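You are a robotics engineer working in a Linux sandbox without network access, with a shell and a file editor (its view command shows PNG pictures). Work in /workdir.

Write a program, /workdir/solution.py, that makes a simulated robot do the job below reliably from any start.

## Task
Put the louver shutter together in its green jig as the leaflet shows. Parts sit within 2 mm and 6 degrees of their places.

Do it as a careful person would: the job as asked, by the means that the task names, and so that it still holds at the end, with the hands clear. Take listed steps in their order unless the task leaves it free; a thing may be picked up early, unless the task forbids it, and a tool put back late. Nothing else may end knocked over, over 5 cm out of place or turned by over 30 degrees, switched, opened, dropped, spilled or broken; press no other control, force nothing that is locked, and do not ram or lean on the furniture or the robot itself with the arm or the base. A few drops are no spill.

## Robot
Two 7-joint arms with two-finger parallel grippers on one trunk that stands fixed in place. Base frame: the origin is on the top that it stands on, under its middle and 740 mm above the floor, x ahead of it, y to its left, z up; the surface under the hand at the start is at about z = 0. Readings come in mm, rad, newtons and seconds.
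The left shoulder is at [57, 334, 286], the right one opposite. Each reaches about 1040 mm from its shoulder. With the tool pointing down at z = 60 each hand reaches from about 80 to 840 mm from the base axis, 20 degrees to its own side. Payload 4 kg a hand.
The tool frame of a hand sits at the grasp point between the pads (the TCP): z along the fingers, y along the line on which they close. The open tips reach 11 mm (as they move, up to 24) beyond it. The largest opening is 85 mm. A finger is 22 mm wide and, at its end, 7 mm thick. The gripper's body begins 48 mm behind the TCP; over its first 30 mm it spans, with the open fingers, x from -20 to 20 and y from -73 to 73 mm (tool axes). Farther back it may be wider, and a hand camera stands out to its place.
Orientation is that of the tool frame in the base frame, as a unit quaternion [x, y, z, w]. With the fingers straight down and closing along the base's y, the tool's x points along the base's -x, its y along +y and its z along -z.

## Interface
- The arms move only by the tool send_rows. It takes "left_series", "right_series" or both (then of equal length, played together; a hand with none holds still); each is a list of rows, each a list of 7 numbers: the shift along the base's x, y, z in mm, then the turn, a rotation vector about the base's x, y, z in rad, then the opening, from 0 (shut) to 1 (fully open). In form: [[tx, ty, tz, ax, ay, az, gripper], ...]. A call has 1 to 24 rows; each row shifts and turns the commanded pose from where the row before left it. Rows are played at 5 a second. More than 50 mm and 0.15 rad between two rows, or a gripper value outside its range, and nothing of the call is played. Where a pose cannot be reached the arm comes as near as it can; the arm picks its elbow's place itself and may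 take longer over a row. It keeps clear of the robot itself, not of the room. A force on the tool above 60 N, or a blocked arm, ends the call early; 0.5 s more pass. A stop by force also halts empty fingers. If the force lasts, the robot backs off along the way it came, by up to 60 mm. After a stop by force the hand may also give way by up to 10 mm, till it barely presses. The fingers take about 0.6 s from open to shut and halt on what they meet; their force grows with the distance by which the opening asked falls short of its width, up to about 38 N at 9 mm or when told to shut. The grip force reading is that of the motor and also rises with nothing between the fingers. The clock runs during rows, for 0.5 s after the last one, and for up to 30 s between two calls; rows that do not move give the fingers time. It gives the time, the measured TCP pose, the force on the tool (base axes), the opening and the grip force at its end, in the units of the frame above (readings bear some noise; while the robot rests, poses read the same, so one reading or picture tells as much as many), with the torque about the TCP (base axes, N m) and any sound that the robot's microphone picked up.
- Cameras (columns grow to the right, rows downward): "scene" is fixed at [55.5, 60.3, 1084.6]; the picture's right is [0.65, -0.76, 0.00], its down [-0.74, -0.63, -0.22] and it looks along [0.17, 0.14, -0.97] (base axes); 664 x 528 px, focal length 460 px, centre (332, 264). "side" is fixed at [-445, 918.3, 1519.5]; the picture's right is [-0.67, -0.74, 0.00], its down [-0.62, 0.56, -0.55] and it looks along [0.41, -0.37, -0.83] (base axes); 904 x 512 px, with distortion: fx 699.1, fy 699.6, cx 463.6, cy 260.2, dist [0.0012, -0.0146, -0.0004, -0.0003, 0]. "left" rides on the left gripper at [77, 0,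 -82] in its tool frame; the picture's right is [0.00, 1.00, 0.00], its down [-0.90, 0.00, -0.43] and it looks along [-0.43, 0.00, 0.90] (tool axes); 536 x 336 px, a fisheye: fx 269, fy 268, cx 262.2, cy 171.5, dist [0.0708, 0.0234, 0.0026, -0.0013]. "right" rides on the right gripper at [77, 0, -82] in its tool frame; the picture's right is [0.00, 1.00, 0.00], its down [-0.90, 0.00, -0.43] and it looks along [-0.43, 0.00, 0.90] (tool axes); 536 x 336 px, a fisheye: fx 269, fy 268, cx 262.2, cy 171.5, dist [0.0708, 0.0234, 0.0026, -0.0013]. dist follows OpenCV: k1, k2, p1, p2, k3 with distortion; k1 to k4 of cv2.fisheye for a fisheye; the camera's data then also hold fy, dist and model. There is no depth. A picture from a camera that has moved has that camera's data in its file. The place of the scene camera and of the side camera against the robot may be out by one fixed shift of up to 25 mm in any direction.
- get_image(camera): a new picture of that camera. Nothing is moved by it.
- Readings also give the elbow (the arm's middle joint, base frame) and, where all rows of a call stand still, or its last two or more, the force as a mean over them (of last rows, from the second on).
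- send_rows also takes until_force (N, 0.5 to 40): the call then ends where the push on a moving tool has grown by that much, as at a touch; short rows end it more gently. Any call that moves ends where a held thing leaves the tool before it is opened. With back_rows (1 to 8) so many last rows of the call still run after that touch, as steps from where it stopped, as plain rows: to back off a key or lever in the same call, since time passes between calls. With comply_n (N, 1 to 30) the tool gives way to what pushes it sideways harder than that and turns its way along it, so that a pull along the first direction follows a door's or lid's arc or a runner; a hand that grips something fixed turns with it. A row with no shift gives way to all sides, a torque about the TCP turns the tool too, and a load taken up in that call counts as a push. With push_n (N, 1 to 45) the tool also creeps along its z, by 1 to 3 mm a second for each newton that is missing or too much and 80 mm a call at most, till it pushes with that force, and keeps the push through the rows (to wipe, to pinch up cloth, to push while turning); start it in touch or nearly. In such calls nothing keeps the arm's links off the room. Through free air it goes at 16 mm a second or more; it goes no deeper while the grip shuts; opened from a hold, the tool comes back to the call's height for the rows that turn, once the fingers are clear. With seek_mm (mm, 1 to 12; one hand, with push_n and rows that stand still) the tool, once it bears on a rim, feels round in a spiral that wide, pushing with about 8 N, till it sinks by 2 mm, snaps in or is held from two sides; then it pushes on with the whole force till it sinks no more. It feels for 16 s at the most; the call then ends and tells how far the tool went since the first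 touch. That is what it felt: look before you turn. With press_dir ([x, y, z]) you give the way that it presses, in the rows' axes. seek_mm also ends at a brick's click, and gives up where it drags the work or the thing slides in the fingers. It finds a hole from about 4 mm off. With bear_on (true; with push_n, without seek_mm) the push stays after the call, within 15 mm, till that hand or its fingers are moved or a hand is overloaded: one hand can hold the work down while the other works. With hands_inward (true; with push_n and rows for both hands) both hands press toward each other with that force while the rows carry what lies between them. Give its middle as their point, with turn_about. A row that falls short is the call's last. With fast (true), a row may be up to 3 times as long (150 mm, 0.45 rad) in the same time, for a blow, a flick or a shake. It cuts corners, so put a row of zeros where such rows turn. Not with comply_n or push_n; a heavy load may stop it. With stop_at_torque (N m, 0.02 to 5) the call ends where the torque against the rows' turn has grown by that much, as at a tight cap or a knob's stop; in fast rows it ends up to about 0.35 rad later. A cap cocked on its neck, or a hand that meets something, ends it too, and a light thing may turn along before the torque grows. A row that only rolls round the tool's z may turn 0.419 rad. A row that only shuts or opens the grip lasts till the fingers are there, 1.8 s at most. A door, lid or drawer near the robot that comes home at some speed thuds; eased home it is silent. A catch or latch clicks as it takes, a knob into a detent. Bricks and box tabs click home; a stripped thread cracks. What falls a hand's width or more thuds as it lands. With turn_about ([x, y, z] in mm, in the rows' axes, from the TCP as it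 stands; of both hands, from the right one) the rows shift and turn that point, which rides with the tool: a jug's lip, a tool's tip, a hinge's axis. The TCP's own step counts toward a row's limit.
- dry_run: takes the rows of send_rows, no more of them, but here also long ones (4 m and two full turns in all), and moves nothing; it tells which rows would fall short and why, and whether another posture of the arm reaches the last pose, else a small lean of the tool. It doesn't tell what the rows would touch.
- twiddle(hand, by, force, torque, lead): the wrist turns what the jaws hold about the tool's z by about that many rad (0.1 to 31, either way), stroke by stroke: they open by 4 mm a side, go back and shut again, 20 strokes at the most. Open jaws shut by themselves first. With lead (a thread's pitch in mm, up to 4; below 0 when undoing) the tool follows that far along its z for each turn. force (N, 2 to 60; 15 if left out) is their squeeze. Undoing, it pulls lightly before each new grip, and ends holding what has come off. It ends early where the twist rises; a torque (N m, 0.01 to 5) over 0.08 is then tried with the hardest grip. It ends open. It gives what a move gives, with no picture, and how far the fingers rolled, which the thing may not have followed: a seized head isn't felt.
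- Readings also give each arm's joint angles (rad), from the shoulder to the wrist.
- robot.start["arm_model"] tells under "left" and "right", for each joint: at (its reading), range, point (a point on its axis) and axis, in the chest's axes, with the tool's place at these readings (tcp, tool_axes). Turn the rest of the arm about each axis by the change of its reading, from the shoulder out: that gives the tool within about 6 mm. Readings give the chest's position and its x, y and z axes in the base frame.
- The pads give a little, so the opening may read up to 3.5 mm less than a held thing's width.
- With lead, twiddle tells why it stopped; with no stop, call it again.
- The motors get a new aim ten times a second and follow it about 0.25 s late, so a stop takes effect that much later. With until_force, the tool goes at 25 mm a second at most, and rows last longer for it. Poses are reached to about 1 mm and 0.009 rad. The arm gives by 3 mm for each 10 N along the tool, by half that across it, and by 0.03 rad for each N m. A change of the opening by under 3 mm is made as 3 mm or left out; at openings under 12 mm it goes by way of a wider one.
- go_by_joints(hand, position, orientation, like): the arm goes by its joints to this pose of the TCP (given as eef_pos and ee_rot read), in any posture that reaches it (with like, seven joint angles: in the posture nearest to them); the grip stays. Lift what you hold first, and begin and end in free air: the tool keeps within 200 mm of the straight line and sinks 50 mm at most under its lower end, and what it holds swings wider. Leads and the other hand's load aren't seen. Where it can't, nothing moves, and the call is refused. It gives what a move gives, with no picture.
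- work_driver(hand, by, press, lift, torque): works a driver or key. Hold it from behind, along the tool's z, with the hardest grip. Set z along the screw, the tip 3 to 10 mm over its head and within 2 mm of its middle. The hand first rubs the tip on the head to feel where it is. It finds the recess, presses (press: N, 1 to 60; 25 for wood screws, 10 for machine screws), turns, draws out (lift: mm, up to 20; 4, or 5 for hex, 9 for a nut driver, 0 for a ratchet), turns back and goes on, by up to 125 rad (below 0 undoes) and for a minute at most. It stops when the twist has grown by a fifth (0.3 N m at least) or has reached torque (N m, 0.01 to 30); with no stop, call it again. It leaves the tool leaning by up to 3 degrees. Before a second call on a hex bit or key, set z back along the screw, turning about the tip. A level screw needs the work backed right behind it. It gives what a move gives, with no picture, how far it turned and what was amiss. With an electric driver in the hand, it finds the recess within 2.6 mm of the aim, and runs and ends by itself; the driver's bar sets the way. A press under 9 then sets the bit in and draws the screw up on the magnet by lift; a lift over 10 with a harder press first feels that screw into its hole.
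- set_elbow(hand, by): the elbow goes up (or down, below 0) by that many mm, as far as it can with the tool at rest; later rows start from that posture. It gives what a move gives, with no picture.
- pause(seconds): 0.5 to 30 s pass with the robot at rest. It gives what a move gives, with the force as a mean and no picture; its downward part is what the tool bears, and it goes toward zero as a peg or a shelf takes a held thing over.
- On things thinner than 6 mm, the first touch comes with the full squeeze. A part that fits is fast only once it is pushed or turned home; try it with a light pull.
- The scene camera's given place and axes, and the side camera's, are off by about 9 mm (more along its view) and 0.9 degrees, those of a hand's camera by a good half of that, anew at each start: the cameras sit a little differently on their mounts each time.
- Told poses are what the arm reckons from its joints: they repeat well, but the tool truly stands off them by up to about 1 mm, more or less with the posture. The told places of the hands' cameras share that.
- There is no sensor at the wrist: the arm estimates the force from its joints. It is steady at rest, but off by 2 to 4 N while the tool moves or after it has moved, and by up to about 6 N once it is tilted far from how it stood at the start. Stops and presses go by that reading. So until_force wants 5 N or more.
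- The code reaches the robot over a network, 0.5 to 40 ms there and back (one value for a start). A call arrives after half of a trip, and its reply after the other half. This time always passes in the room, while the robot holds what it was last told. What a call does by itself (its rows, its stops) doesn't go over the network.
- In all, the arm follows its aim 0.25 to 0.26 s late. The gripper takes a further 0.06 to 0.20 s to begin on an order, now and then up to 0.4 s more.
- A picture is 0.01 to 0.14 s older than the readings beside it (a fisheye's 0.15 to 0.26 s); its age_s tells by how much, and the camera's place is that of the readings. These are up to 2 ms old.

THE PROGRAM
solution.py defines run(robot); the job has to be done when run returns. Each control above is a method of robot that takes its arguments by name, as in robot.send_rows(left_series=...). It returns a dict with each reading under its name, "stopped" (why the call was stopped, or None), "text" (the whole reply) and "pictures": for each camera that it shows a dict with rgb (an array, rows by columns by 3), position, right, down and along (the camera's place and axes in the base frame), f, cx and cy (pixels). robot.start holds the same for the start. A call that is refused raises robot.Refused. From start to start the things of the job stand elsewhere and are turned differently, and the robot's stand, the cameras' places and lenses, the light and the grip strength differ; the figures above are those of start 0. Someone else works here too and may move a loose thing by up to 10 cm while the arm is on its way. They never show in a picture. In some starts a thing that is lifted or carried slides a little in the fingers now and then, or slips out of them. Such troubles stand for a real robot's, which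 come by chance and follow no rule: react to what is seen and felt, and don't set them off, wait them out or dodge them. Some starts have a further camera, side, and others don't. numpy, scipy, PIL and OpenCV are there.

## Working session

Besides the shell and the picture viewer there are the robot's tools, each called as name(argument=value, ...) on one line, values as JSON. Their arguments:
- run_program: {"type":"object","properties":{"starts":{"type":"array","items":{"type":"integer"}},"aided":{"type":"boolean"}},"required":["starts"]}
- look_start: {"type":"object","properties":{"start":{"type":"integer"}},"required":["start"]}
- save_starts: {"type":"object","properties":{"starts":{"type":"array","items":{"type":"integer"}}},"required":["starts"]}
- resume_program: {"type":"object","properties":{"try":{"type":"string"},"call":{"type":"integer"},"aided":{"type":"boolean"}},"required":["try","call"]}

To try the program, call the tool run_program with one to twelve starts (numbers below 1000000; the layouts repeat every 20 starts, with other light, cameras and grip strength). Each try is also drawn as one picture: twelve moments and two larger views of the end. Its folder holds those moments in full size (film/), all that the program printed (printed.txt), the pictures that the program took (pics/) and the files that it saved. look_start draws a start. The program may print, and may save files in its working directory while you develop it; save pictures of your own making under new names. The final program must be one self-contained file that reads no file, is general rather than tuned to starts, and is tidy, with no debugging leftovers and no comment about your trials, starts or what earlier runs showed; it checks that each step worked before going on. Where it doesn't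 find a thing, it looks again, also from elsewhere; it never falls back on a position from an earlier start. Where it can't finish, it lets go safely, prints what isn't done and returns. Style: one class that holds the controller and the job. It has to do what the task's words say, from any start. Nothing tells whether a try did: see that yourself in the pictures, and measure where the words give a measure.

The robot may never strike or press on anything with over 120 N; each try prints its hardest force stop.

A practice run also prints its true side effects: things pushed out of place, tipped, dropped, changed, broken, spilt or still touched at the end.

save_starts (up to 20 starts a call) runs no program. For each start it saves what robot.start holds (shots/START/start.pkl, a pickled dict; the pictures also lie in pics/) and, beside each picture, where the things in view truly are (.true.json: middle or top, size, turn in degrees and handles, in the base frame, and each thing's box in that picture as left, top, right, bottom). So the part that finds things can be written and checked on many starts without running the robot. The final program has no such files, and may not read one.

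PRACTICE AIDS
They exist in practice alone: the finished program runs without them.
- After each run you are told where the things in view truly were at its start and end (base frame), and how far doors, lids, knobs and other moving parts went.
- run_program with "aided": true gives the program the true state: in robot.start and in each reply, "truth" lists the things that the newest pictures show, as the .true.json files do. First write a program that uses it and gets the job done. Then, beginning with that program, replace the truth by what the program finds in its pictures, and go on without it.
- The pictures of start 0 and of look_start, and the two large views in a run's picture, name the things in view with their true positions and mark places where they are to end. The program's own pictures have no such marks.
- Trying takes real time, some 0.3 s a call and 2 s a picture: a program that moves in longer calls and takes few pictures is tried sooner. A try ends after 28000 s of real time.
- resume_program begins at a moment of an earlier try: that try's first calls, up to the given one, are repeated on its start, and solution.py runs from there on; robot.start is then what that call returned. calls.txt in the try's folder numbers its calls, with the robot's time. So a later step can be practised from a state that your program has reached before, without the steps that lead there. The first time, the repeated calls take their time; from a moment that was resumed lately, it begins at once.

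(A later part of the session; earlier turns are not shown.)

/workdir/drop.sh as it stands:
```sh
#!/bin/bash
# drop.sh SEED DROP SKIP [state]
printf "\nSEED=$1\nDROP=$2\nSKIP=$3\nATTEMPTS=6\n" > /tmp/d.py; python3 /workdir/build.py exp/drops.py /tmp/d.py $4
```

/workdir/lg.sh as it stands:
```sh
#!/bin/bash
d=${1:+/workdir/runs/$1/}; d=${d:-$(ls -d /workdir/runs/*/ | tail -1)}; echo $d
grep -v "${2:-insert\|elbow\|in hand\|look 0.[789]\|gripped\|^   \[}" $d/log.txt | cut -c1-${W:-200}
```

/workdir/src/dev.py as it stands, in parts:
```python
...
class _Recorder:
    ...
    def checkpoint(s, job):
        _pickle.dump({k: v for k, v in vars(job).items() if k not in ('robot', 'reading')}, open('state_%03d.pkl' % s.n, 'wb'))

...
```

```bash
cd /workdir && cat src/d_parts.py
```

```text
# ---------------------------------------------------------------- the parts and their places

def grips_on(face, width, top, leans, offsets, depths, landmark=0, cost=0.0):
    """Grips across the y of a frame in the part, from above its z; each choice is listed best first.

    The landmark is the x of a feature that the camera has to see while the part is held.
    """
    grips = []
    for flip, lean, (a, along), (d, depth) in itertools.product((0, 180), leans, enumerate(offsets), enumerate(depths)):
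        tips = shift(along, 0, top - depth + 11 * abs(np.sin(np.radians(lean))))
        tool = tips @ spin(Z, flip) @ DOWN @ spin(Y, lean) @ shift(z=-fingertip(width))
        marks = transform(inverse(tool @ CAMERA), np.array([[-landmark, 0, top], [landmark, 0, top]]))
        angles = np.degrees(np.arctan2(-marks[:, 0], marks[:, 2]))
        if not landmark or ((angles > -3) & (angles < 30)).any():
            grips.append(Record(tool=face @ tool, width=width, seats=face is UPRIGHT,
                                cost=cost + ((lean - leans[0]) / 20) ** 2 + 0.15 * a + 0.6 * d))
    return grips


def fallen_grips(rolls, width, top, depths):
    """Grips on a bar that has rolled over by one of these angles."""
    return [grip for roll in rolls
            for grip in grips_on(spin(X, roll), width, top, (0, -14, 14), (0, -25, 25, -45, 45, -55, 55), depths)]


def peg_grips():
    """Grips at a peg's end, and for a lying one also across it or from end to end."""
    grips = grips_on(UPRIGHT, 9.7, 19, (0, -15, 15, -30, 30), (0, -4, 4), (17, 13))
    grips += grips_on(spin(Y, 90), 9.7, PEG_RADIUS, (0,), (0, -8, 8, -16, 16, -20, 20), (8,))
    return grips + grips_on(spin(Y, 90) @ spin(Z, 90), PEG_LENGTH, PEG_RADIUS, (0,), (0, -4, 4, -7.5, 7.5), (8,),
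                            cost=MAKESHIFT_COST)


def part(grips, alike, rests, entry, stages=(), shortfalls=(0,), hover=10):
    """How a kind of part is handled; it is seated down its own z.

    alike: turns that leave it unchanged; rests: poses in which it is put on the table; entry:
    height over its place where it begins to engage; stages: see `insert`; shortfalls: heights
    over its place at which it may be let go; hover: height over the entry for the last look.
    """
    return Record(grips=sorted(grips, key=lambda grip: grip.cost), alike=np.array(alike), rests=rests,
                  entry=entry, stages=stages, shortfalls=shortfalls, hover=hover)


def bar_rests(width, height):
    return [shift(z=(width if roll % 180 else height) / 2) @ spin(X, roll) for roll in (0, 90, -90, 180)]


def stile(side):
    grips = grips_on(UPRIGHT, 34, 14, LEANS, (0, -15, 15, -30, 30, -45, 45), (22, 15, 9), 55)
    grips += fallen_grips((90, -90), 28, 17, (22, 12)) + fallen_grips((180,), 34, 14, (20, 10))
    return part(grips, [UPRIGHT], bar_rests(34, 28), 10, [(0, 1.8 * side, 0, 0, 6)])


MAKESHIFT_COST = 4.0
WORST_PLAN = 50.0
LEGS_TRIED = 2500
TRAVEL_LEVELS = (48, 58, 70, 90, 125, 190, 280, 380)
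MEETING_PLACES = np.array([shift(x, y, z) @ spin(Z, yaw) @ spin(X, roll) for x, y, z, yaw, roll in itertools.product(
    (270, 340, 410), range(-280, 281, 70), (85, 130, 220), (0, -30, 30), (0, -15, 15))])
LEANS = (0, -12, 12, -24, 24, -36, 36)
BOTH_WAYS = [UPRIGHT, spin(Z, 180)]
ANY_WAY = BOTH_WAYS + [spin(X, 180), spin(Y, 180)]
PARTS = {
    "hinge stile": stile(1),
    "plain stile": stile(-1),
    "rail": part(grips_on(UPRIGHT, 40, 14, LEANS, (0, -12, 12, -25, 25, -40, 40), (20, 14, 9), 84)
                 + fallen_grips((90,), 28, 20, (22, 12)) + fallen_grips((180,), 40, 14, (20, 10)),
                 BOTH_WAYS, bar_rests(40, 28), 14, [(-2, 1.5, 4.5, 0, 13), (1.2, 1.5, 2.5, 0, 8)]),
    "cover": part(grips_on(UPRIGHT, 34, 4.5, LEANS, (-45, 45, -55, 55, -70, 70, -85, 85), (7,), 136)
                  + fallen_grips((90,), 9, 17, (18, 10)), ANY_WAY, bar_rests(34, 9)[:2], 13,
                  [(0, 0, 3, 0, 11), (0, 0, 1.5, 0, 7.5), (0, -2.3, 1, 1, 6.5), (0, 2.3, 1, -1, 6.5)], hover=8),
    "slat": part(grips_on(UPRIGHT, 5.6, 13, (-9, -14, -20, -26), (0,), (13, 10, 8))
                 + fallen_grips((90,), 26, 2.9, (4.8,)), ANY_WAY, bar_rests(5.85, 26)[:2], 31,
                 [(-3, -0.3, 6, 0, 28.5), (1.0, -0.3, 3, 0, 22)], (9, 14, 17, 20, 22), 16),
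    "peg": part(peg_grips(), [spin(X, flip) @ spin(Z, yaw) for flip in (0, 180) for yaw in range(0, 360, 15)],
                [shift(z=19), shift(z=PEG_RADIUS) @ spin(Y, 90)], FRAME_HEIGHT - 3, (), (12,), 12),
}


def leaflet_places():
    """The places in the jig's frame, in the leaflet's order.

    Each names the earlier places that it has to match, with the points (x, y) where it meets them.
    """
    def place(name, kind, pose, *joints):
        return Record(name=name, kind=kind, pose=pose, joints=joints, item=None)

    lengthwise, middle = spin(Z, -90), FRAME_HEIGHT / 2
    stiles = {x: place(kind, kind, shift(x, 0, middle) @ lengthwise)
              for kind, x in (("hinge stile", -PEG_X), ("plain stile", PEG_X))}
    rails = {y: place(f"rail {n}", "rail", shift(0, y, middle) @ spin(Z, 180 * (y < 0)),
                      *[(stiles[x], (x, y)) for x in stiles])
             for n, y in enumerate((PEG_Y, -PEG_Y), 1)}
    pegs = [place(f"peg {n}", "peg", shift(x, y, 3 + PEG_LENGTH / 2), (stiles[x], (x, y)), (rails[y], (x, y)))
            for n, (x, y) in enumerate(itertools.product(stiles, rails), 1)]
    slats = [place(f"slat {n}", "slat", shift(0, y, 16) @ spin(X, SLOT_SLANT),
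                   *[(stiles[x], (0.85 * x, y)) for x in stiles])
             for n, y in enumerate(SLOT_PITCH * np.arange(3, -4, -1), 1)]
    covers = [place(f"cover {n}", "cover", shift(x, 0, FRAME_HEIGHT + 4.5) @ lengthwise,
                    *[(stiles[x], (x, y)) for y in rails])
              for n, x in enumerate((PEG_X, -PEG_X), 1)]
    return [*stiles.values(), *rails.values(), *pegs, *slats, *covers]


def matching_pose(place, jig):
    """Where the part has to go so as to meet the parts that are in already."""
    if not place.joints:
        return jig.pose @ place.pose
    points, errors = [], []
    for other, point in place.joints:
        actual = inverse(jig.pose) @ nearest_alike(other.item, jig.pose @ other.pose)
        points.append(np.r_[point, FRAME_HEIGHT / 2])
        errors.append(transform(actual @ inverse(other.pose), points[-1]) - points[-1])
    span = points[1] - points[0]
    turn = np.cross(span, errors[1] - errors[0])[2] / (span @ span + 1)
    return jig.pose @ moved(place.pose, np.mean(errors, axis=0) * [1, 1, 0], turn * Z)


def nearest_alike(item, pose):
    """Of the poses that look the same as the item's own, the nearest to the given one."""
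    return min((item.pose @ turn for turn in PARTS[item.kind].alike), key=lambda own: gap(own, pose)[1])


def misfit(item, pose, goal):
    """How far the ends of a part at this pose are from where they belong: to the side, and too high."""
    ends = np.outer((-1, 1), long_axis(item.kind))
    errors = min((transform(inverse(goal) @ pose @ turn, ends) - ends for turn in PARTS[item.kind].alike),
                 key=np.linalg.norm)
    return np.abs(errors[:, :2]).max(), errors[:, 2].max()


@functools.lru_cache(maxsize=64)
def gripper_skin(opening):
    boxes = gripper_boxes(opening)
    return np.r_[skin(boxes[:4], 5.5), skin(boxes[4:], 16)]


def effort(hand, tools):
    """How awkward each of the tool poses is for the arm."""
    arm = posture(hand, tools)
    return np.where((arm.strain > 1) | (np.abs(arm.roll) > ROLL_LIMIT), np.inf,
                    4 * arm.strain ** 3 + (arm.roll / 150) ** 6)


def crowding(room):
    """The price of passing a thing at this distance."""
    return np.inf if room < -2.5 else 1.5 * max(2.5 - room, 0) ** 2 + 0.02 * max(8 - room, 0)


def stance_at(tool, width, play=5.0, way=None, cost=0.0, shortfall=0):
    """A tool pose at which the fingers shut on or open from a part; the tool comes and goes along `way`."""
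    return Record(tool=tool, width=width, opening=width + 2 * play, cost=cost, shortfall=shortfall,
                  way=-tool[:3, 2] if way is None else way)


def best_stance(hand, tools, width, scene, shortfalls=(0,), bound=WORST_PLAN):
    """The best stance among equivalent tool poses; None if none costs less than the bound."""
    tools = tools[tools[:, 2, 2] < -0.55]
    tools = tools[(tools[:, 2, :3] @ gripper_skin(width + 4).T).min(1, initial=0) + tools[:, 2, 3] > -1]
    if not len(tools):
        return None
    ways = unit(Z - tools[:, 2:3, 1] * tools[:, :3, 1])
    raised = tools.copy()
    raised[:, :3, 3] += 50 * ways
    best, efforts = None, np.maximum(effort(hand, tools), effort(hand, raised))
    for n, shortfall, play in itertools.product(np.argsort(efforts), shortfalls, (5, 3.5, 2)):
        cost = efforts[n] + 0.08 * (shortfall - shortfalls[0]) + 0.15 * (5 - play) ** 2
        for rise in (0, 20, 50):
            if cost < bound:
                pose = moved(tools[n], (shortfall + rise) * ways[n])
                cost += crowding(clearance(transform(pose, gripper_skin(width + 2 * play)), scene, 8))
        if cost < bound:
            best, bound = stance_at(tools[n], width, play, ways[n], cost, shortfall), cost
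    return best


def hands_gap(first, second):
    """The least distance between two open grippers, each given as a stance."""
    return min(clearance(transform(one.tool, gripper_skin(one.opening)),
                         solids([(two.tool, gripper_boxes(two.opening))]))
               for one, two in ((first, second), (second, first)))


def meeting_poses(left, right):
    """Poses in the air for a part that the hands hold with these tools, given in its frame."""
    up, across = -left[:3, 2] - right[:3, 2], right[:3, 2] - left[:3, 2]
    level = np.eye(4)
    level[:3, :3] = Rotation.align_vectors([Y, Z], [across, up + 0.01 * left[:3, 0]], [100, 1])[0].as_matrix()
    return MEETING_PLACES @ level


def waypoints(start, goal, points):
    """Poses by which a way may lead, with the points above the table's clutter.

    They come in three groups: straight over the start, anywhere between, straight over the goal.
    """
    random = np.random.default_rng(0)

    def lifted(pose, level):
        return moved(pose, max(level - transform(pose, points)[:, 2].min(), 0) * Z)

    def strayed(end, spread):
        target = random.normal(430, 90), random.uniform(*sorted((start[1, 3], goal[1, 3]))) + random.normal(0, 40), end[2, 3]
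        return upright(moved(end, spread * (target - end[:3, 3]), spread * random.normal(0, 1.2) * Z),
                       min(2 * spread * random.random(), 1))

    def over(end):
        return list({pose[2, 3]: pose for pose in (lifted(end, level) for level in TRAVEL_LEVELS)}.values())

    return over(start), [lifted(strayed(end, spread), level) for level, end, spread in itertools.product(
        TRAVEL_LEVELS, (start, goal), np.linspace(0.1, 1, 12))], over(goal)


def find_way(hand, start, goal, groups, leg):
    """Best-first search for a short way by the waypoints; `leg` gives the path from pose to pose, or None."""
    first, between, last = ([pose for pose in group if leg(pose, pose)] for group in groups)
    poses = np.array([start, *first, *between, *last, goal])
    features = np.c_[poses[:, :3, 3], 100 * poses[:, :3, 2], 1.5 * posture(hand, poses).roll]
    spans, end = cdist(features, features) + 1, len(poses) - 1
    queue, paths = [(spans[0, n] + spans[n, end], spans[0, n], 0, n) for n in range(1, len(first) + 1)], {0: []}
    heapq.heapify(queue)
    for _ in range(LEGS_TRIED):
        while queue and queue[0][3] in paths:
            heapq.heappop(queue)
        if not queue:
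            break
        _, length, before, here = heapq.heappop(queue)
        path = leg(poses[before], poses[here])
        if path:
            paths[here] = paths[before] + path
            if here == end:
                return paths[here]
            for n in range(1, end + (here >= end - len(last))):
                onward = length + spans[here, n] + 30
                heapq.heappush(queue, (onward + 1.2 * spans[n, end], onward, here, n))
    return None
```

```bash
cd /workdir && sed -i "s/if k not in ('robot', 'reading')}, open/if k not in ('robot', 'reading', 'follow', 'grasp')}, open/" src/dev.py && ./drop.sh 1 "{'slat':0.9}" "['cover']" 027_start19/state_350.pkl && tail -8 solution.py
```

```text
            job.robot.checkpoint(job); job.fill(place)

SEED=1
DROP={'slat':0.9}
SKIP=['cover']
ATTEMPTS=6

RESUME = '/workdir/runs/027_start19/state_350.pkl'
```

resume_program(try="027_start19", call=350, aided=true)

```text
start 19: the program ran to its end; ended at 1732 s after 607 calls; force stops 0; side effects: none; picture: runs/029_start19/film.png
truly, at the start (base frame, mm): hinge stile middle [360.0, 241.0, 14.0], turned -178.0 degrees; plain stile middle [319.0, 317.0, 14.0], turned 176.0 degrees; shutter rail middle [369.0, -475.0, 14.0], turned 106.0 degrees; cover strip middle [361.0, 381.0, 5.0], turned 1.0 degrees; shutter rail middle [515.0, -344.0, 14.0], turned -179.0 degrees; cover strip middle [334.0, 477.0, 5.0], turned 170.0 degrees; corner peg middle [495.0, 112.0, 19.0], turned 116.0 degrees; corner peg middle [415.0, -343.0, 19.0], turned 173.0 degrees; corner peg middle [363.0, -177.0, 19.0], turned -70.0 degrees; corner peg middle [629.0, -282.0, 19.0], turned 155.0 degrees; louver slat middle [302.0, -226.0, 22.0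], turned -90.0 degrees; louver slat middle [302.0, -254.0, 22.0], turned -90.0 degrees; louver slat middle [302.0, -282.0, 22.0], turned -90.0 degrees; louver slat middle [302.0, -310.0, 22.0], turned -90.0 degrees; louver slat middle [302.0, -338.0, 22.0], turned -90.0 degrees; louver slat middle [302.0, -366.0, 22.0], turned -90.0 degrees
truly, at the end (base frame, mm): hinge stile middle [256.0, 20.0, 26.0], turned -90.0 degrees; plain stile middle [415.0, 20.0, 26.0], turned -90.0 degrees; shutter rail middle [337.0, -110.0, 26.0], turned 90.0 degrees; cover strip middle [361.0, 381.0, 5.0], turned 1.0 degrees; shutter rail middle [337.0, 150.0, 26.0], turned -90.0 degrees; cover strip middle [334.0, 477.0, 5.0], turned 170.0 degrees; corner peg middle [259.0, 150.0, 34.0], turned 124.0 degrees; corner peg middle [416.0, -110.0, 34.0], turned 175.0 degrees; corner peg middle [259.0, -110.0, 34.0], turned -33.0 degrees; corner peg middle [415.0, 150.0, 34.0], turned -146.0 degrees; louver slat middle [337.0, 106.0, 28.0], turned -90.0 degrees; louver slat middle [337.0, 77.0, 28.0], turned -90.0 degrees; louver slat middle [338.0, 48.0, 28.0], turned -90.0 degrees; louver slat middle [336.0, 19.0, 28.0], turned 90.0 degrees; louver slat middle [338.0, -10.0, 28.0], turned -90.0 degrees; louver slat middle [336.0, -39.0, 28.0], turned -90.0 degrees
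slat 1: the right hand did not get through: injected slip
MISHAP at call 360 right (346.8 59.3 84.8 | -138.4 15.1 13.3) {'slat'}
slat 3: the slat did not come up: injected slip
MISHAP at call 472 left (297.3 -281.8 86.8 | 179.9 8.8 179.9) {'slat'}
slat 4: the right hand did not get through: injected slip
MISHAP at call 537 right (320.6 -215.2 99.5 | -166.4 13.7 3.2) {'slat'}
slat 4: the slat did not come up: injected slip
MISHAP at call 569 right (346.9 -285.1 86.4 | -176.5 13.8 24.0) {'slat'}
slat 5: the slat did not come up: injected slip
MISHAP at call 653 right (308.6 -338.0 87.1 | -179.8 14.0 0.7) {'slat'}
slat 5: the right hand did not get through: injected slip
MISHAP at call 684 right (343.1 -56.2 84.6 | -139.1 10.9 9.4) {'slat'}
slat 6: the right hand did not get through: injected slip
MISHAP at call 768 right (316.9 -294.9 96.2 | -169.9 13.8 2.5) {'slat'}
slat 6: the right hand did not get through: injected slip
MISHAP at call 799 right (360.9 -291.9 100.7 | -173.5 12.5 -16.2) {'slat'}
slat 7: the right hand did not get through: injected slip
MISHAP at call 885 right (317.5 -324.7 95.6 | -169.9 14.0 2.6) {'slat'}
calls 957 real 615 cpu 126 robot t 1731.8
```

```bash
cd /workdir && ./lg.sh
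```

```text
/workdir/runs/029_start19/
slat 1 call 350 right cost 0.4 0.1 grip (8.3 0.0 26.6 | 180.0 20.0 -0.0) 15.6  cpu 0.2
  INJECT slat (335.1 52.3 81.5 | 36.7 -0.0 -0.1)
slat 1: the right hand did not get through: injected slip
MISHAP at call 360 right (346.8 59.3 84.8 | -138.4 15.1 13.3) {'slat'}
  stray slat [4722, 33, 21] [(0.75, '(337.8 54.4 42.7 | 87.9 -0.3 5.7)'), (0.58, '(311.9 51.9 43.1 | 79.6 0.1 5.6)')]
  stray slat [4850, 29, 25, 12] [(0.73, '(337.7 54.4 42.8 | 88.0 -0.4 5.7)'), (0.53, '(509.9 -57.5 22.0 | 96.6 -0.6 90.4)')]
  adopted true-est [0.2 0.2 0.4] tilt 180
slat 1 call 383 right cost 16.7 0.0 grip (25.0 22.0 0.0 | 90.0 0.0 -0.0) 36 MEET (410.0 280.0 85.0 | 119.2 7.3 -12.3)(-5.9 -0.0 -26.3 | 0.0 -14.0 180.0) cpu 0.4
  confirm 0.81 (0.4 -1.0 -2.1 | -0.7 -0.2 -0.2) [ 0.5 -2.5] true-est [-0.1  0.3 -2.7] tilt 130
slat 2 call 427 left cost 0.2 0.2 grip (-3.8 0.0 25.8 | -180.0 9.0 -180.0) 15.6  cpu 0.1
  confirm 0.8 (0.2 -0.7 -1.4 | -0.9 -0.2 -0.2) [ 0.7 -1.4] true-est [-0.3  0.1  2. ] tilt 130
slat 3 call 460 left cost 0.3 0.3 grip (-3.8 -0.0 25.8 | -180.0 9.0 -180.0) 15.6  cpu 0.1
  INJECT slat (301.5 -282.1 60.8 | 0.1 0.2 -0.1)
slat 3: the slat did not come up: injected slip
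MISHAP at call 472 left (297.3 -281.8 86.8 | 179.9 8.8 179.9) {'slat'}
  stray slat [1116, 334, 306, 38, 34, 15] [(0.93, '(301.1 -281.5 20.8 | 179.2 -0.0 179.9)'), (0.65, '(505.7 -77.2 22.5 | 82.4 -2.9 92.6)')]
  stray slat [4745, 479, 309, 117, 92, 65] [(0.93, '(301.1 -281.3 20.9 | -0.9 -0.1 -180.0)'), (0.68, '(496.8 -85.1 32.1 | 85.7 -4.2 93.8)')]
  adopted true-est [0.1 0.6 1.1] tilt 90
slat 3 call 494 right cost 0.7 0.2 grip (-5.9 0.0 26.3 | -180.0 14.0 -180.0) 15.6  cpu 0.1
  confirm 0.81 (0.2 -0.9 -0.3 | -1.1 -0.2 -0.2) [ 1.  -0.3] true-est [-0.3 -0.2  0.9] tilt 50
slat 4 call 526 right cost 0.3 0.1 grip (5.9 0.0 26.3 | 180.0 14.0 -0.0) 15.6  cpu 0.1
  INJECT slat (308.5 -259.3 67.2 | 6.6 -0.2 0.1)
slat 4: the right hand did not get through: injected slip
MISHAP at call 537 right (320.6 -215.2 99.5 | -166.4 13.7 3.2) {'slat'}
  stray slat [2001, 39, 36] [(0.73, '(316.3 -293.5 22.1 | 97.7 -2.5 24.3)'), (0.52, '(302.8 -338.1 21.2 | -2.5 -0.1 0.6)')]
  stray slat [7231, 4687, 2267, 111, 48] [(0.73, '(316.5 -293.5 21.2 | 93.8 -1.1 23.2)'), (0.35, '(307.0 -297.4 22.0 | 102.0 0.0 23.1)')]
  adopted true-est [-0.7 -0.1  0.3] tilt 0
slat 4 call 559 right cost 17.2 0.0 grip (30.8 24.0 0.0 | 90.0 0.0 -14.0) 36 MEET (410.0 280.0 85.0 | 120.9 -7.2 -14.8)(-3.8 -0.0 -25.8 | 0.0 -9.0 180.0) cpu 0.3
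  INJECT slat (317.5 -296.0 62.5 | 93.5 -0.5 23.1)
slat 4: the slat did not come up: injected slip
MISHAP at call 569 right (346.9 -285.1 86.4 | -176.5 13.8 24.0) {'slat'}
  stray slat [3102, 1925, 37, 23] [(0.85, '(329.8 -292.4 20.1 | 97.1 14.7 16.3)'), (0.52, '(302.6 -393.5 21.6 | -2.1 -1.0 0.6)')]
  stray slat [5779, 4772, 2129, 58, 39, 39, 17] [(0.85, '(329.8 -292.3 20.2 | -83.3 14.6 16.2)'), (0.36, '(318.0 -295.7 24.5 | 105.3 14.8 16.4)')]
  adopted true-est [-0.9  0.4 -0.5] tilt 15
slat 4 call 592 right cost 18.3 0.0 grip (25.0 -22.0 -0.0 | -90.0 -0.0 0.0) 36 MEET (410.0 280.0 85.0 | -60.8 7.3 -12.3)(-5.9 0.0 26.3 | 180.0 14.0 180.0) cpu 0.2
  confirm 0.8 (-0.1 -1.3 -0.4 | -1.1 -0.1 0.1) [ 0.9 -1. ] true-est [-1.5 -0.1  1.6] tilt 130
slat 5 call 645 right cost 0.6 0.1 grip (5.9 0.0 26.3 | 180.0 14.0 -0.0) 15.6  cpu 0.1
  INJECT slat (303.1 -338.1 47.6 | 0.1 0.0 0.7)
slat 5: the slat did not come up: injected slip
MISHAP at call 653 right (308.6 -338.0 87.1 | -179.8 14.0 0.7) {'slat'}
  stray slat [422, 360, 53] [(0.91, '(302.4 -337.0 21.4 | -0.1 -0.2 -0.6)'), (0.52, '(302.7 -393.6 21.0 | -1.3 -0.5 0.3)')]
  stray slat [714, 212, 147, 10] [(0.9, '(302.4 -337.0 21.5 | 0.1 -0.3 -0.7)'), (0.3, '(88.9 -584.1 8.6 | 96.5 -3.6 4.2)')]
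  adopted true-est [-0.3 -1.   0.6] tilt 90
slat 5 call 675 right cost 1.8 0.2 grip (5.9 -0.0 26.3 | 180.0 14.0 -0.0) 15.6  cpu 0.1
  INJECT slat (337.4 -39.3 82.9 | 40.0 -0.0 -0.0)
slat 5: the right hand did not get through: injected slip
MISHAP at call 684 right (343.1 -56.2 84.6 | -139.1 10.9 9.4) {'slat'}
  stray slat [5759, 44, 18, 11, 9, 9] [(0.77, '(337.8 -13.1 42.9 | 89.3 -0.3 0.5)'), (0.55, '(331.7 101.4 23.7 | 89.3 1.1 1.0)')]
  stray slat [5453, 90, 53, 40, 33, 18, 16, 16, 11, 11] [(0.74, '(337.9 -13.0 42.9 | 89.3 -0.3 0.6)'), (0.42, '(364.1 -12.9 42.5 | 89.9 3.5 0.4)')]
  adopted true-est [0.1 0.1 1. ] tilt 180
slat 5 call 708 right cost 18.4 0.1 grip (25.0 22.0 0.0 | 90.0 0.0 -0.0) 36 MEET (410.0 280.0 85.0 | 119.2 7.3 -12.3)(-5.9 -0.0 -26.3 | 0.0 -14.0 -180.0) cpu 0.5
  look 0.69 (335.4 -13.4 42.5 | 89.3 -0.9 0.6) moved [-2.5 -0.4 -0.3] true-est [2.6 0.4 0.6] tilt 180
  confirm 0.81 (-0.5 -1.2 -0.6 | -1.2 -0.1 -0.0) [ 0.6 -1.2] true-est [ 1.   0.2 -1.8] tilt 50
slat 6 call 756 right cost 1.0 0.1 grip (5.9 0.0 26.3 | 180.0 14.0 -0.0) 15.6  cpu 0.2
  INJECT slat (305.8 -340.0 64.1 | 3.3 0.1 0.0)
slat 6: the right hand did not get through: injected slip
MISHAP at call 768 right (316.9 -294.9 96.2 | -169.9 13.8 2.5) {'slat'}
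  stray slat [3327, 1724, 820, 13, 10] [(0.85, '(309.2 -317.5 20.3 | 85.7 0.0 160.0)'), (0.53, '(302.7 -393.9 20.9 | -2.2 -0.6 0.4)')]
  stray slat [2020, 1233, 200, 21] [(0.79, '(309.3 -317.5 20.1 | -94.3 -0.3 159.9)'), (0.33, '(320.4 -320.9 22.8 | 74.4 0.1 160.2)')]
  adopted true-est [ 0.1 -0.9  0.5] tilt 180
slat 6 call 790 right cost 18.1 0.0 grip (-50.8 -24.0 0.0 | 90.0 0.0 166.0) 36 MEET (410.0 280.0 85.0 | -119.1 19.1 -174.7)(-5.9 -0.0 -26.3 | 0.0 -14.0 -180.0) cpu 0.4
  INJECT slat (306.4 -320.5 74.0 | -94.2 -0.1 160.1)
slat 6: the right hand did not get through: injected slip
MISHAP at call 799 right (360.9 -291.9 100.7 | -173.5 12.5 -16.2) {'slat'}
  stray slat [3736, 896, 890, 30] [(0.78, '(312.7 -329.7 21.0 | 92.6 -1.2 -10.7)'), (0.7, '(312.4 -330.0 21.5 | 103.7 -2.3 -10.6)')]
  stray slat [1730, 1158] [(0.78, '(312.7 -329.7 20.9 | 95.7 -1.3 -11.0)'), (0.35, '(287.3 -324.2 20.2 | 95.5 0.0 168.0)')]
  adopted true-est [0.3 0.1 0.2] tilt 180
slat 6 call 822 right cost 19.4 0.1 grip (30.8 24.0 0.0 | 90.0 0.0 -14.0) 36 MEET (410.0 280.0 85.0 | 120.7 -4.6 -18.9)(-5.9 -0.0 -26.3 | 0.0 -14.0 -180.0) cpu 0.3
  confirm 0.8 (-0.7 -1.1 -0.5 | -1.3 0.0 -0.0) [ 0.8 -0.8] true-est [-0.8  0.4 -1.7] tilt 50
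slat 7 call 874 right cost 7.8 0.0 grip (5.9 0.0 31.3 | 180.0 14.0 -0.0) 15.6  cpu 0.5
  INJECT slat (305.0 -368.9 62.3 | 3.1 0.1 -0.1)
slat 7: the right hand did not get through: injected slip
MISHAP at call 885 right (317.5 -324.7 95.6 | -169.9 14.0 2.6) {'slat'}
  stray slat [1001, 141, 27] [(0.55, '(303.7 -403.1 20.6 | 90.5 -0.6 1.0)'), (0.5, '(303.7 -404.0 20.4 | 100.9 -0.3 -0.2)')]
  stray slat [997, 75, 37] [(0.57, '(303.6 -403.3 20.2 | 92.0 -0.2 -0.2)'), (0.35, '(304.8 -395.5 18.0 | 65.0 0.1 -7.1)')]
  adopted 
slat 7 call 907 right cost 25.2 0.1 grip (30.8 24.0 0.0 | 90.0 0.0 -14.0) 36 MEET (410.0 280.0 85.0 | 120.2 -1.4 -23.8)(-8.3 -0.0 -31.6 | 0.0 -20.0 180.0) cpu 0.6
  confirm 0.83 (-0.9 -1.1 -0.5 | -1.2 0.1 -0.0) [ 0.9 -0.7] true-est [ 0.3  0.4 -1.7] tilt 130
calls 957 real 615 cpu 126 robot t 1731.8
```

View /workdir/runs/029_start19/film.png

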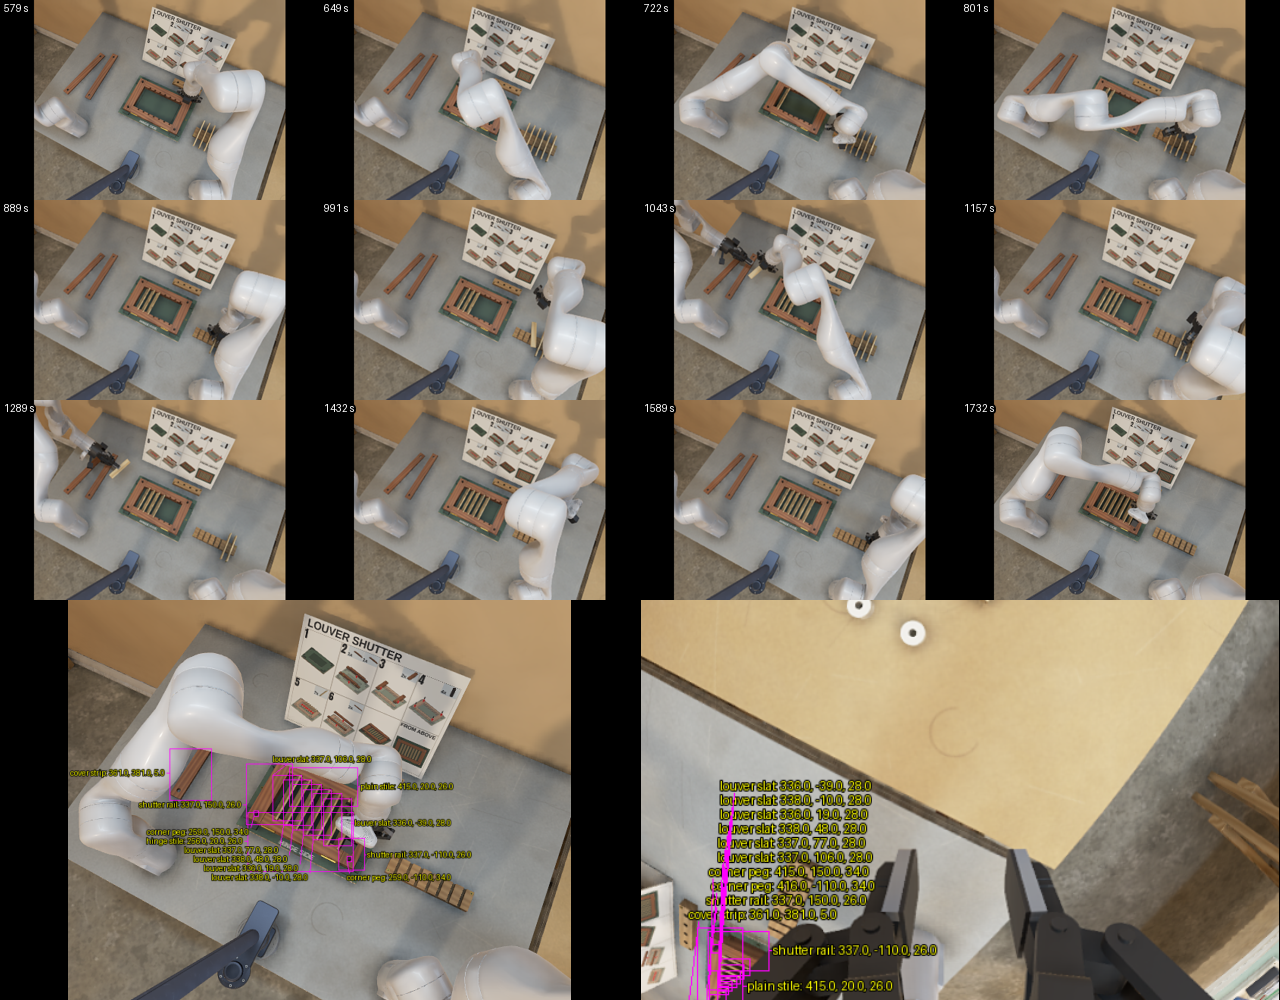

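```bash
cd /workdir && python3 build.py final && grep -n "dbg\|_time\|pv(\|warnings" solution.py; python3 -m pyflakes solution.py 2>&1 | head; python3 -c "import ast;ast.parse(open('solution.py').read())"; awk 'length>120' solution.py | wc -l; cat src/z_run.py; cat src/a_geometry.py
```

```text
python3.13: No module named pyflakes
3


def run(robot):
    ShutterAssembly(robot).run()
"""Assemble the louver shutter in its jig.

The hand cameras are calibrated on the jig, every part is located by fitting its
edges to the pictures, and each is measured again in the hand before it is seated.
Lengths are in mm and angles in degrees unless a name says otherwise; a pose is a
4 x 4 matrix.
"""
import functools
import heapq
import itertools
from collections import Counter
from types import SimpleNamespace as Record

import cv2
import numpy as np
from numpy.linalg import inv as inverse
from scipy.linalg import block_diag
from scipy.ndimage import gaussian_filter1d, label, maximum_filter
from scipy.spatial import ConvexHull, Delaunay
from scipy.spatial.distance import cdist
from scipy.spatial.transform import Rotation

X, Y, Z = np.eye(3)
UPRIGHT = np.eye(4)


# ---------------------------------------------------------------- poses and solids

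def shift(x=0.0, y=0.0, z=0.0):
    pose = np.eye(4)
    pose[:3, 3] = x, y, z
    return pose


def spin(axis, degrees):
    pose = np.eye(4)
    pose[:3, :3] = Rotation.from_rotvec(np.radians(degrees) * axis).as_matrix()
    return pose


def transform(pose, points):
    return points @ pose[:3, :3].T + pose[:3, 3]


def moved(pose, step, turn=None):
    """The pose shifted, and turned about its own origin, along the base axes."""
    out = pose.copy()
    out[:3, 3] += step
    if turn is not None:
        out[:3, :3] = Rotation.from_rotvec(turn).as_matrix() @ pose[:3, :3]
    return out


def offset(start, end):
    """Shift (mm) and rotation vector (rad) along the base axes from one pose to another."""
    turn = Rotation.from_matrix(end[:3, :3] @ start[:3, :3].T).as_rotvec()
    return np.r_[end[:3, 3] - start[:3, 3], turn]


def gap(start, end):
    """Distance and angle between two poses."""
    step = offset(start, end)
    return np.linalg.norm(step[:3]), np.degrees(np.linalg.norm(step[3:]))


def wrap(degrees):
    return (degrees + 180.0) % 360.0 - 180.0


def unit(vectors):
    return vectors / (np.linalg.norm(vectors, axis=-1, keepdims=True) + 1e-12)


def blend(start, end, yaw=0.0, stride=35.0):
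    """Poses from start (left out) to end, turning by about `yaw` round the vertical."""
    rest = offset(moved(start, 0, np.radians(yaw) * Z), end)
    tilt = spin(Z, -yaw)[:3, :3] @ rest[3:]
    angle = abs(np.radians(yaw)) + np.linalg.norm(tilt)
    count = int(np.ceil(max(np.linalg.norm(rest[:3]) / stride, angle / 0.13, 1)))
    shares = np.arange(1, count + 1)[:, None] / count
    turns = Rotation.from_rotvec(shares * np.radians(yaw) * Z) * Rotation.from_rotvec(shares * tilt)
    poses = np.tile(start, (count, 1, 1))
    poses[:, :3, :3] = turns.as_matrix() @ start[:3, :3]
    poses[:, :3, 3] += shares * rest[:3]
    return list(poses)


def heading(start, end):
    """The shorter turn round the vertical from one pose to another."""
    turn = Rotation.from_matrix(end[:3, :3] @ start[:3, :3].T).as_quat()
    return wrap(2 * np.degrees(np.arctan2(turn[2], turn[3])))


def upright(tool, share=1.0):
    """The tool turned by that share of the way toward pointing straight down."""
    return moved(tool, 0, share * Rotation.align_vectors([-Z], [tool[:3, 2]])[0].as_rotvec())


def box(x0, x1, y0, y1, z0, z1):
    return np.sort([[x0, y0, z0], [x1, y1, z1]], axis=0).astype(float)


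def block(length, width, z0, z1):
    return box(-length / 2, length / 2, -width / 2, width / 2, z0, z1)


def solids(bodies):
    """Axes, centres and half sizes of all boxes of (pose, boxes) pairs."""
    axes, centres, halves = [np.zeros((0, 3, 3))], [np.zeros((0, 3))], [np.zeros((0, 3))]
    for pose, boxes in bodies:
        axes.append(np.tile(pose[:3, :3], (len(boxes), 1, 1)))
        centres.append(transform(pose, boxes.mean(1)))
        halves.append((boxes[:, 1] - boxes[:, 0]) / 2)
    return np.concatenate(axes), np.concatenate(centres), np.concatenate(halves)


def distances(points, scene):
    """Signed distance of each point from each box, as boxes by points."""
    axes, centres, halves = scene
    over = np.abs((points[None] - centres[:, None]) @ axes) - halves[:, None]
    return np.linalg.norm(np.maximum(over, 0), axis=2) + np.minimum(over.max(2), 0)


def clearance(points, scene, enough=30.0):
    """Least distance of the points from the boxes, counted up to `enough`."""
    axes, centres, halves = scene
    extent = (np.abs(axes) @ halves[..., None])[..., 0] + enough
    near = ((centres - extent < points.max(0)) & (centres + extent > points.min(0))).all(1)
    return distances(points, (axes[near], centres[near], halves[near])).min(initial=enough)


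def entries(eye, points, scene, grow):
    """At what share of the way from the eye to each point each box (grown by so much) is entered."""
    axes, centres, halves = scene
    origin = (eye - centres)[:, None] @ axes
    rays = (points - eye)[None] @ axes + 1e-9
    size = halves[:, None] + grow
    first, second = (-size - origin) / rays, (size - origin) / rays
    enter, leave = np.minimum(first, second).max(2), np.maximum(first, second).min(2)
    return np.where((enter < leave) & (enter > 0), enter, np.inf)


def hidden(eye, points, scene, grow=-0.4):
    """Which points a box hides from the eye."""
    return (entries(eye, points, scene, grow) < 1).any(0)


def skin(boxes, spacing):
    """Points spread over the surfaces of the boxes."""
    points = []
    for low, high in boxes:
        ticks = [np.linspace(a, b, int(np.ceil((b - a) / spacing)) + 1) for a, b in zip(low, high)]
        grid = np.stack(np.meshgrid(*ticks), -1).reshape(-1, 3)
        points.append(grid[(np.isclose(grid, low) | np.isclose(grid, high)).any(1)])
    return np.concatenate(points)


# ---------------------------------------------------------------- shapes
# An edge sample is a row: point, tangent, the normals of both faces, their widths.

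def line(start, end, normals=(Z, Z), widths=(99, 99), spacing=3.0):
    start, end = np.array(start, float), np.array(end, float)
    count = max(2, round(np.linalg.norm(end - start) / spacing))
    points = start + np.outer((np.arange(count) + 0.5) / count, end - start)
    return np.c_[points, np.tile(np.r_[unit(end - start), *normals, widths], (count, 1))]


def ring(x, y, z, radius, normal=Z, count=14):
    angles = np.linspace(0, 2 * np.pi, count, endpoint=False)
    spokes = np.c_[np.cos(angles), np.sin(angles), 0 * angles]
    return np.c_[[x, y, z] + radius * spokes, np.cross(Z, spokes),
                 np.tile(np.r_[normal, normal, 99, 99], (len(angles), 1))]


def box_edges(boxes, count=None):
    """Samples of the edges that the union of the boxes shows; `count` on each, if given."""
    samples = []
    for low, high in boxes:
        middle, half = (low + high) / 2, (high - low) / 2
        for (i, j, k), a, b in itertools.product([(0, 1, 2), (1, 2, 0), (2, 0, 1)], (-1, 1), (-1, 1)):
            along, one, other = np.eye(3)[i], a * np.eye(3)[j], b * np.eye(3)[k]
            centre, reach = middle + one * half + other * half, along * (half[i] - 0.8)
            spacing = 2 * (half[i] - 0.8) / count if count else 3.0 if half[i] < 25 else 6.0
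            samples.append(line(centre - reach, centre + reach, (one, other), (2 * half[k], 2 * half[j]), spacing))
    samples = np.concatenate(samples)
    scene = solids([(np.eye(4), np.array(boxes))])
    filled = sum(distances(samples[:, :3] + 0.2 * (a * samples[:, 6:9] + b * samples[:, 9:12]),
                           scene).min(0) < 0 for a in (-1, 1) for b in (-1, 1))
    return samples[filled % 2 == 1]


def shape(boxes, edges=None, marks=()):
    edges = box_edges(boxes) if edges is None else edges
    return Record(boxes=np.array(boxes), edges=np.concatenate([edges, *marks]))


JIG_HEIGHT, JIG_PAD = 12.0, 4.0
FRAME_HEIGHT = 28.0
PEG_X, PEG_Y = 78.0, 130.0
PEG_LENGTH, PEG_RADIUS = 38.0, 4.85
SLOT_PITCH, SLOT_SLANT = 29.0, 40.0
SLAT = block(136.8, 5.85, -13, 13)
RACK_PITCH = 28.0
LEAFLET_SLANT = 30.0


def holes(x, low, high, radius):
    return [ring(end, 0, z, radius, normal) for end in (-x, x) for z, normal in ((low, -Z), (high, Z))]


def stile_shape(side):
    """A stile whose slots open toward side * y; the one with side = 1 bears the hinges."""
    boxes = [block(300, 34, -14, 0), block(219, 34, 0, 14)]
    edges = box_edges(boxes)
    in_mouth = np.abs((edges[:, 0] - 10 + SLOT_PITCH / 2) % SLOT_PITCH - SLOT_PITCH / 2) < 5.2
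    edges = edges[~(in_mouth & (edges[:, 1] * side > 16.9) & (edges[:, 2] > 13.9))]
    marks = holes(PEG_Y, -14, 0, 4.9)
    slope, face, back = np.tan(np.radians(SLOT_SLANT)), 17 * side, 9 * side
    for mouth in 10 + SLOT_PITCH * np.arange(-3, 4):
        marks.append(line((mouth - 3.5, back, 14), (mouth + 3.5, back, 14), spacing=2.5))
        for x in (mouth - 4.25, mouth + 4.25):
            marks.append(line((x, back + side, 14), (x, face - side, 14), spacing=2.0))
            marks.append(line((x - 2 * slope, face, 12), (x - 18 * slope, face, -4),
                              (side * Y, side * Y), spacing=5.0))
    if side > 0:
        hinges = [box(65 * end, 105 * end, -22.5, -17, 6.5, 12.5) for end in (-1, 1)]
        barrels = box_edges(hinges)
        marks.append(barrels[barrels[:, 1] < -18])
        boxes = boxes + hinges
    return shape(boxes, edges, marks)


def jig_shape():
    """The origin is on the plate's top; the hinge side lies toward -x."""
    boxes = [block(238, 344.3, -JIG_HEIGHT, 0), block(122.2, 201, 0, JIG_PAD - 1.6)]
    for a, b in itertools.product((-1, 1), repeat=2):
        boxes += [box(96 * a, 111 * a, 116 * b, 150.3 * b, 0, 9.6),
                  box(65.4 * a, 94.8 * a, 151.3 * b, 164.6 * b, 0, 9.6)]
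    return shape(boxes, marks=[ring(0, 161.4 * end, 0, 4) for end in (-1, 1)])


def leaflet_shape():
    """The board runs up z from its lower edge; the stand and the space behind count as solid."""
    corners = [(0, -210, 300), (0, -210, 0), (0, 210, 0), (0, 210, 300)]
    edges = [line(a, b, (-X, -X), spacing=10) for a, b in zip(corners, corners[1:])]
    return shape([box(0, 170, -210, 210, 0, 300)], np.concatenate(edges))


SHAPES = {
    "jig": jig_shape(),
    "jig plate": shape(jig_shape().boxes[:2]),
    "leaflet": leaflet_shape(),
    "wall": shape([box(190, 400, -1200, 1200, 0, 1200)]),
    "rack": shape([block(50, 215, 0, 9)] + [block(50, 20, 9, 18) + (0, RACK_PITCH * k, 0) for k in np.arange(-3.5, 4)]),
    "full rack": shape([block(50, 215, 0, 18)] + [SLAT + (0, RACK_PITCH * k, 22) for k in range(-3, 4)]),
    "peg block": shape([block(34, 160, 0, 20)], marks=[ring(0, y, 20, 5) for y in (-54, -18, 18, 54)]),
    "hinge stile": stile_shape(1),
    "plain stile": stile_shape(-1),
    "rail": shape([block(190, 40, 0, 14), block(121, 40, -14, 0)], marks=holes(PEG_X, 0, 14, 5.3)),
    "cover": shape([block(300, 34, -4.5, 4.5)], marks=holes(PEG_Y, -4.5, 4.5, 5.3)),
    "slat": shape([SLAT], box_edges([SLAT], 12)),
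    "peg": shape([block(9, 9, -PEG_LENGTH / 2, PEG_LENGTH / 2)]),
}


def long_axis(kind):
    """From a part's middle to one of its ends."""
    half = SHAPES[kind].boxes[0, 1]
    return half * (half == half.max())


def peg_outline(eye):
    """Edge samples of a chamfered peg's silhouette as seen from the eye (peg frame)."""
    half = PEG_LENGTH / 2
    rims = np.concatenate([ring(0, 0, end * z, radius, count=28)[:, :3] for end in (-1, 1)
                           for z, radius in ((half, PEG_RADIUS - 1.3), (half - 1.3, PEG_RADIUS))])
    sight = unit(eye)
    rims = transform(spin(Z, np.degrees(np.arctan2(sight[1], sight[0])) + 90), rims)
    across = unit(np.cross(sight, Z + 1e-3 * X))
    rays = rims - eye
    flat = rays @ np.c_[across, np.cross(sight, across)] / (rays @ sight)[:, None]
    hull = rims[ConvexHull(flat).vertices]
    sides = np.roll(hull, -1, 0) - hull
    counts = np.maximum(np.linalg.norm(sides, axis=1).round().astype(int), 1)
    shares = np.concatenate([(np.arange(count) + 0.5) / count for count in counts])
    hull, sides = np.repeat(hull, counts, 0), np.repeat(sides, counts, 0)
    return np.c_[hull + shares[:, None] * sides, unit(sides), np.tile(np.r_[sight, sight, 99, 99], (len(hull), 1))]


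def thing(kind, pose):
    return Record(key=object(), kind=kind, pose=pose, evidence=0.0, stray=False, grip=None, width=None)


def bodies(things):
    return [(item.pose, SHAPES[item.kind].boxes) for item in things]


# ---------------------------------------------------------------- the robot's own shape

HANDS = ("left", "right")
SIDE = {"left": 1, "right": -1}
FULL_OPENING = 85.0
DOWN = spin(Y, 180)
CAMERA = shift(77, 0, -82)
CAMERA_SLANT = 25.5
BOXES_BEHIND_CAMERA = 5
ROLL_LIMIT = 160.0
AIM_STEP = np.repeat([0.9, np.radians(0.5)], 3)
TABLE = np.array([box(-400, 1200, -1200, 1200, -100, 0)])
UPPER_ARM, FOREARM, WRIST_TO_TCP = 420.8, 314.3, 310.0
TRUNK = np.array([box(-55, 55, -55, 55, 0, 70), box(-110, 80, -40, 40, 70, 120),
                  box(-70, 30, -28, 28, 120, 1000),
                  box(5, 112, 278, 382, 0, 500), box(5, 112, -382, -278, 0, 500)])


def other(hand):
    return HANDS[hand == "left"]


def shoulder(hand):
    return np.array([60.0, 330.0 * SIDE[hand], 286.0])


def fingertip(opening):
    """How far the fingertips reach beyond the TCP."""
    return np.sqrt(57 ** 2 - (opening / 2 - 5.5) ** 2) - 32.6


def gripper_boxes(opening):
    """Fingers (the first four boxes), links, body, camera and wrist in the tool frame."""
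    half, tip, spread = opening / 2, fingertip(opening), opening / FULL_OPENING
    fingers, links = [], []
    for side in (-1, 1):
        fingers += [box(-11, 11, side * half, side * (half + 7), tip - 38, tip),
                    box(-10, 10, side * (half + 7), side * (half + 13), tip - 38, tip - 5.5)]
        inner = np.linspace((half + 8, tip - 43), (13, -85), 5)
        outer = np.linspace((half + 25, tip - 50), (57 + 9 * spread, -63 - 24 * spread), 6)
        links += [box(-width, width, side * (y - 7), side * (y + 7), z - 7, z + 7)
                  for width, chain in ((19.5, inner), (13, outer)) for y, z in chain]
        links.append(box(-13, 13, side * (half + 7), side * (half + 24), tip - 54, tip - 40))
    body = [block(40, 50, -70, -48), block(40, 84, -105, -70), block(76, 76, -145, -103),
            box(-57, -33, -17, 17, -120, -84), box(35, 98, -15, 15, -122, -84),
            box(30, 82, -50, 50, -172, -138), block(80, 80, -350, -145)]
    return np.array(fingers + links + body)


def limb(start, end, radius):
    """A (pose, boxes) pair round a straight arm link."""
    pose = shift(*start)
    pose[:3, :3] = Rotation.align_vectors([unit(end - start)], [Z])[0].as_matrix()
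    return pose, np.array([block(2 * radius, 2 * radius, -radius, np.linalg.norm(end - start) + radius)])


def posture(hand, tools):
    """The arm with its elbow up at each tool pose: strain (above 1 beyond its limits), wrist roll, elbow height."""
    tools = np.reshape(tools, (-1, 4, 4))
    reach = tools[:, :3, 3] - WRIST_TO_TCP * tools[:, :3, 2] - shoulder(hand)
    span, line_up, outward = np.linalg.norm(reach, axis=1), unit(reach), unit(reach * [1, 1, 0])
    along = np.clip((span ** 2 + UPPER_ARM ** 2 - FOREARM ** 2) / (2 * span), 0, UPPER_ARM)[:, None]
    elbow = along * line_up + np.sqrt(UPPER_ARM ** 2 - along ** 2) * unit(Z - line_up[:, 2:] * line_up)
    forearm = unit(reach - elbow)
    x, y, z = np.einsum("ni,nij->jn", forearm, tools[:, :3, :3])
    tilt, bend, roll = np.degrees([np.arctan2((elbow * outward).sum(1), elbow[:, 2]), np.arccos(z), np.arctan2(-y, x)])
    twist = (np.cross(tools[:, :3, 2], forearm) * np.cross(Z, outward)).sum(1)
    strain = np.max([(330 - span) / 72, (span - 620) / 100, (24 - tilt) / 15,
                     (bend - 90) / 22, (38 - bend) / 20, 0.7 + 2 * twist], axis=0, initial=0)
    return Record(strain=strain, roll=roll, elbow=elbow[:, 2] + shoulder(hand)[2])


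import warnings; warnings.simplefilter('ignore')  #dbg
def pv(p): return '(%.1f %.1f %.1f | %.1f %.1f %.1f)' % (*p[:3, 3], *Rotation.from_matrix(p[:3, :3]).as_euler('xyz', degrees=True))  #dbg
```

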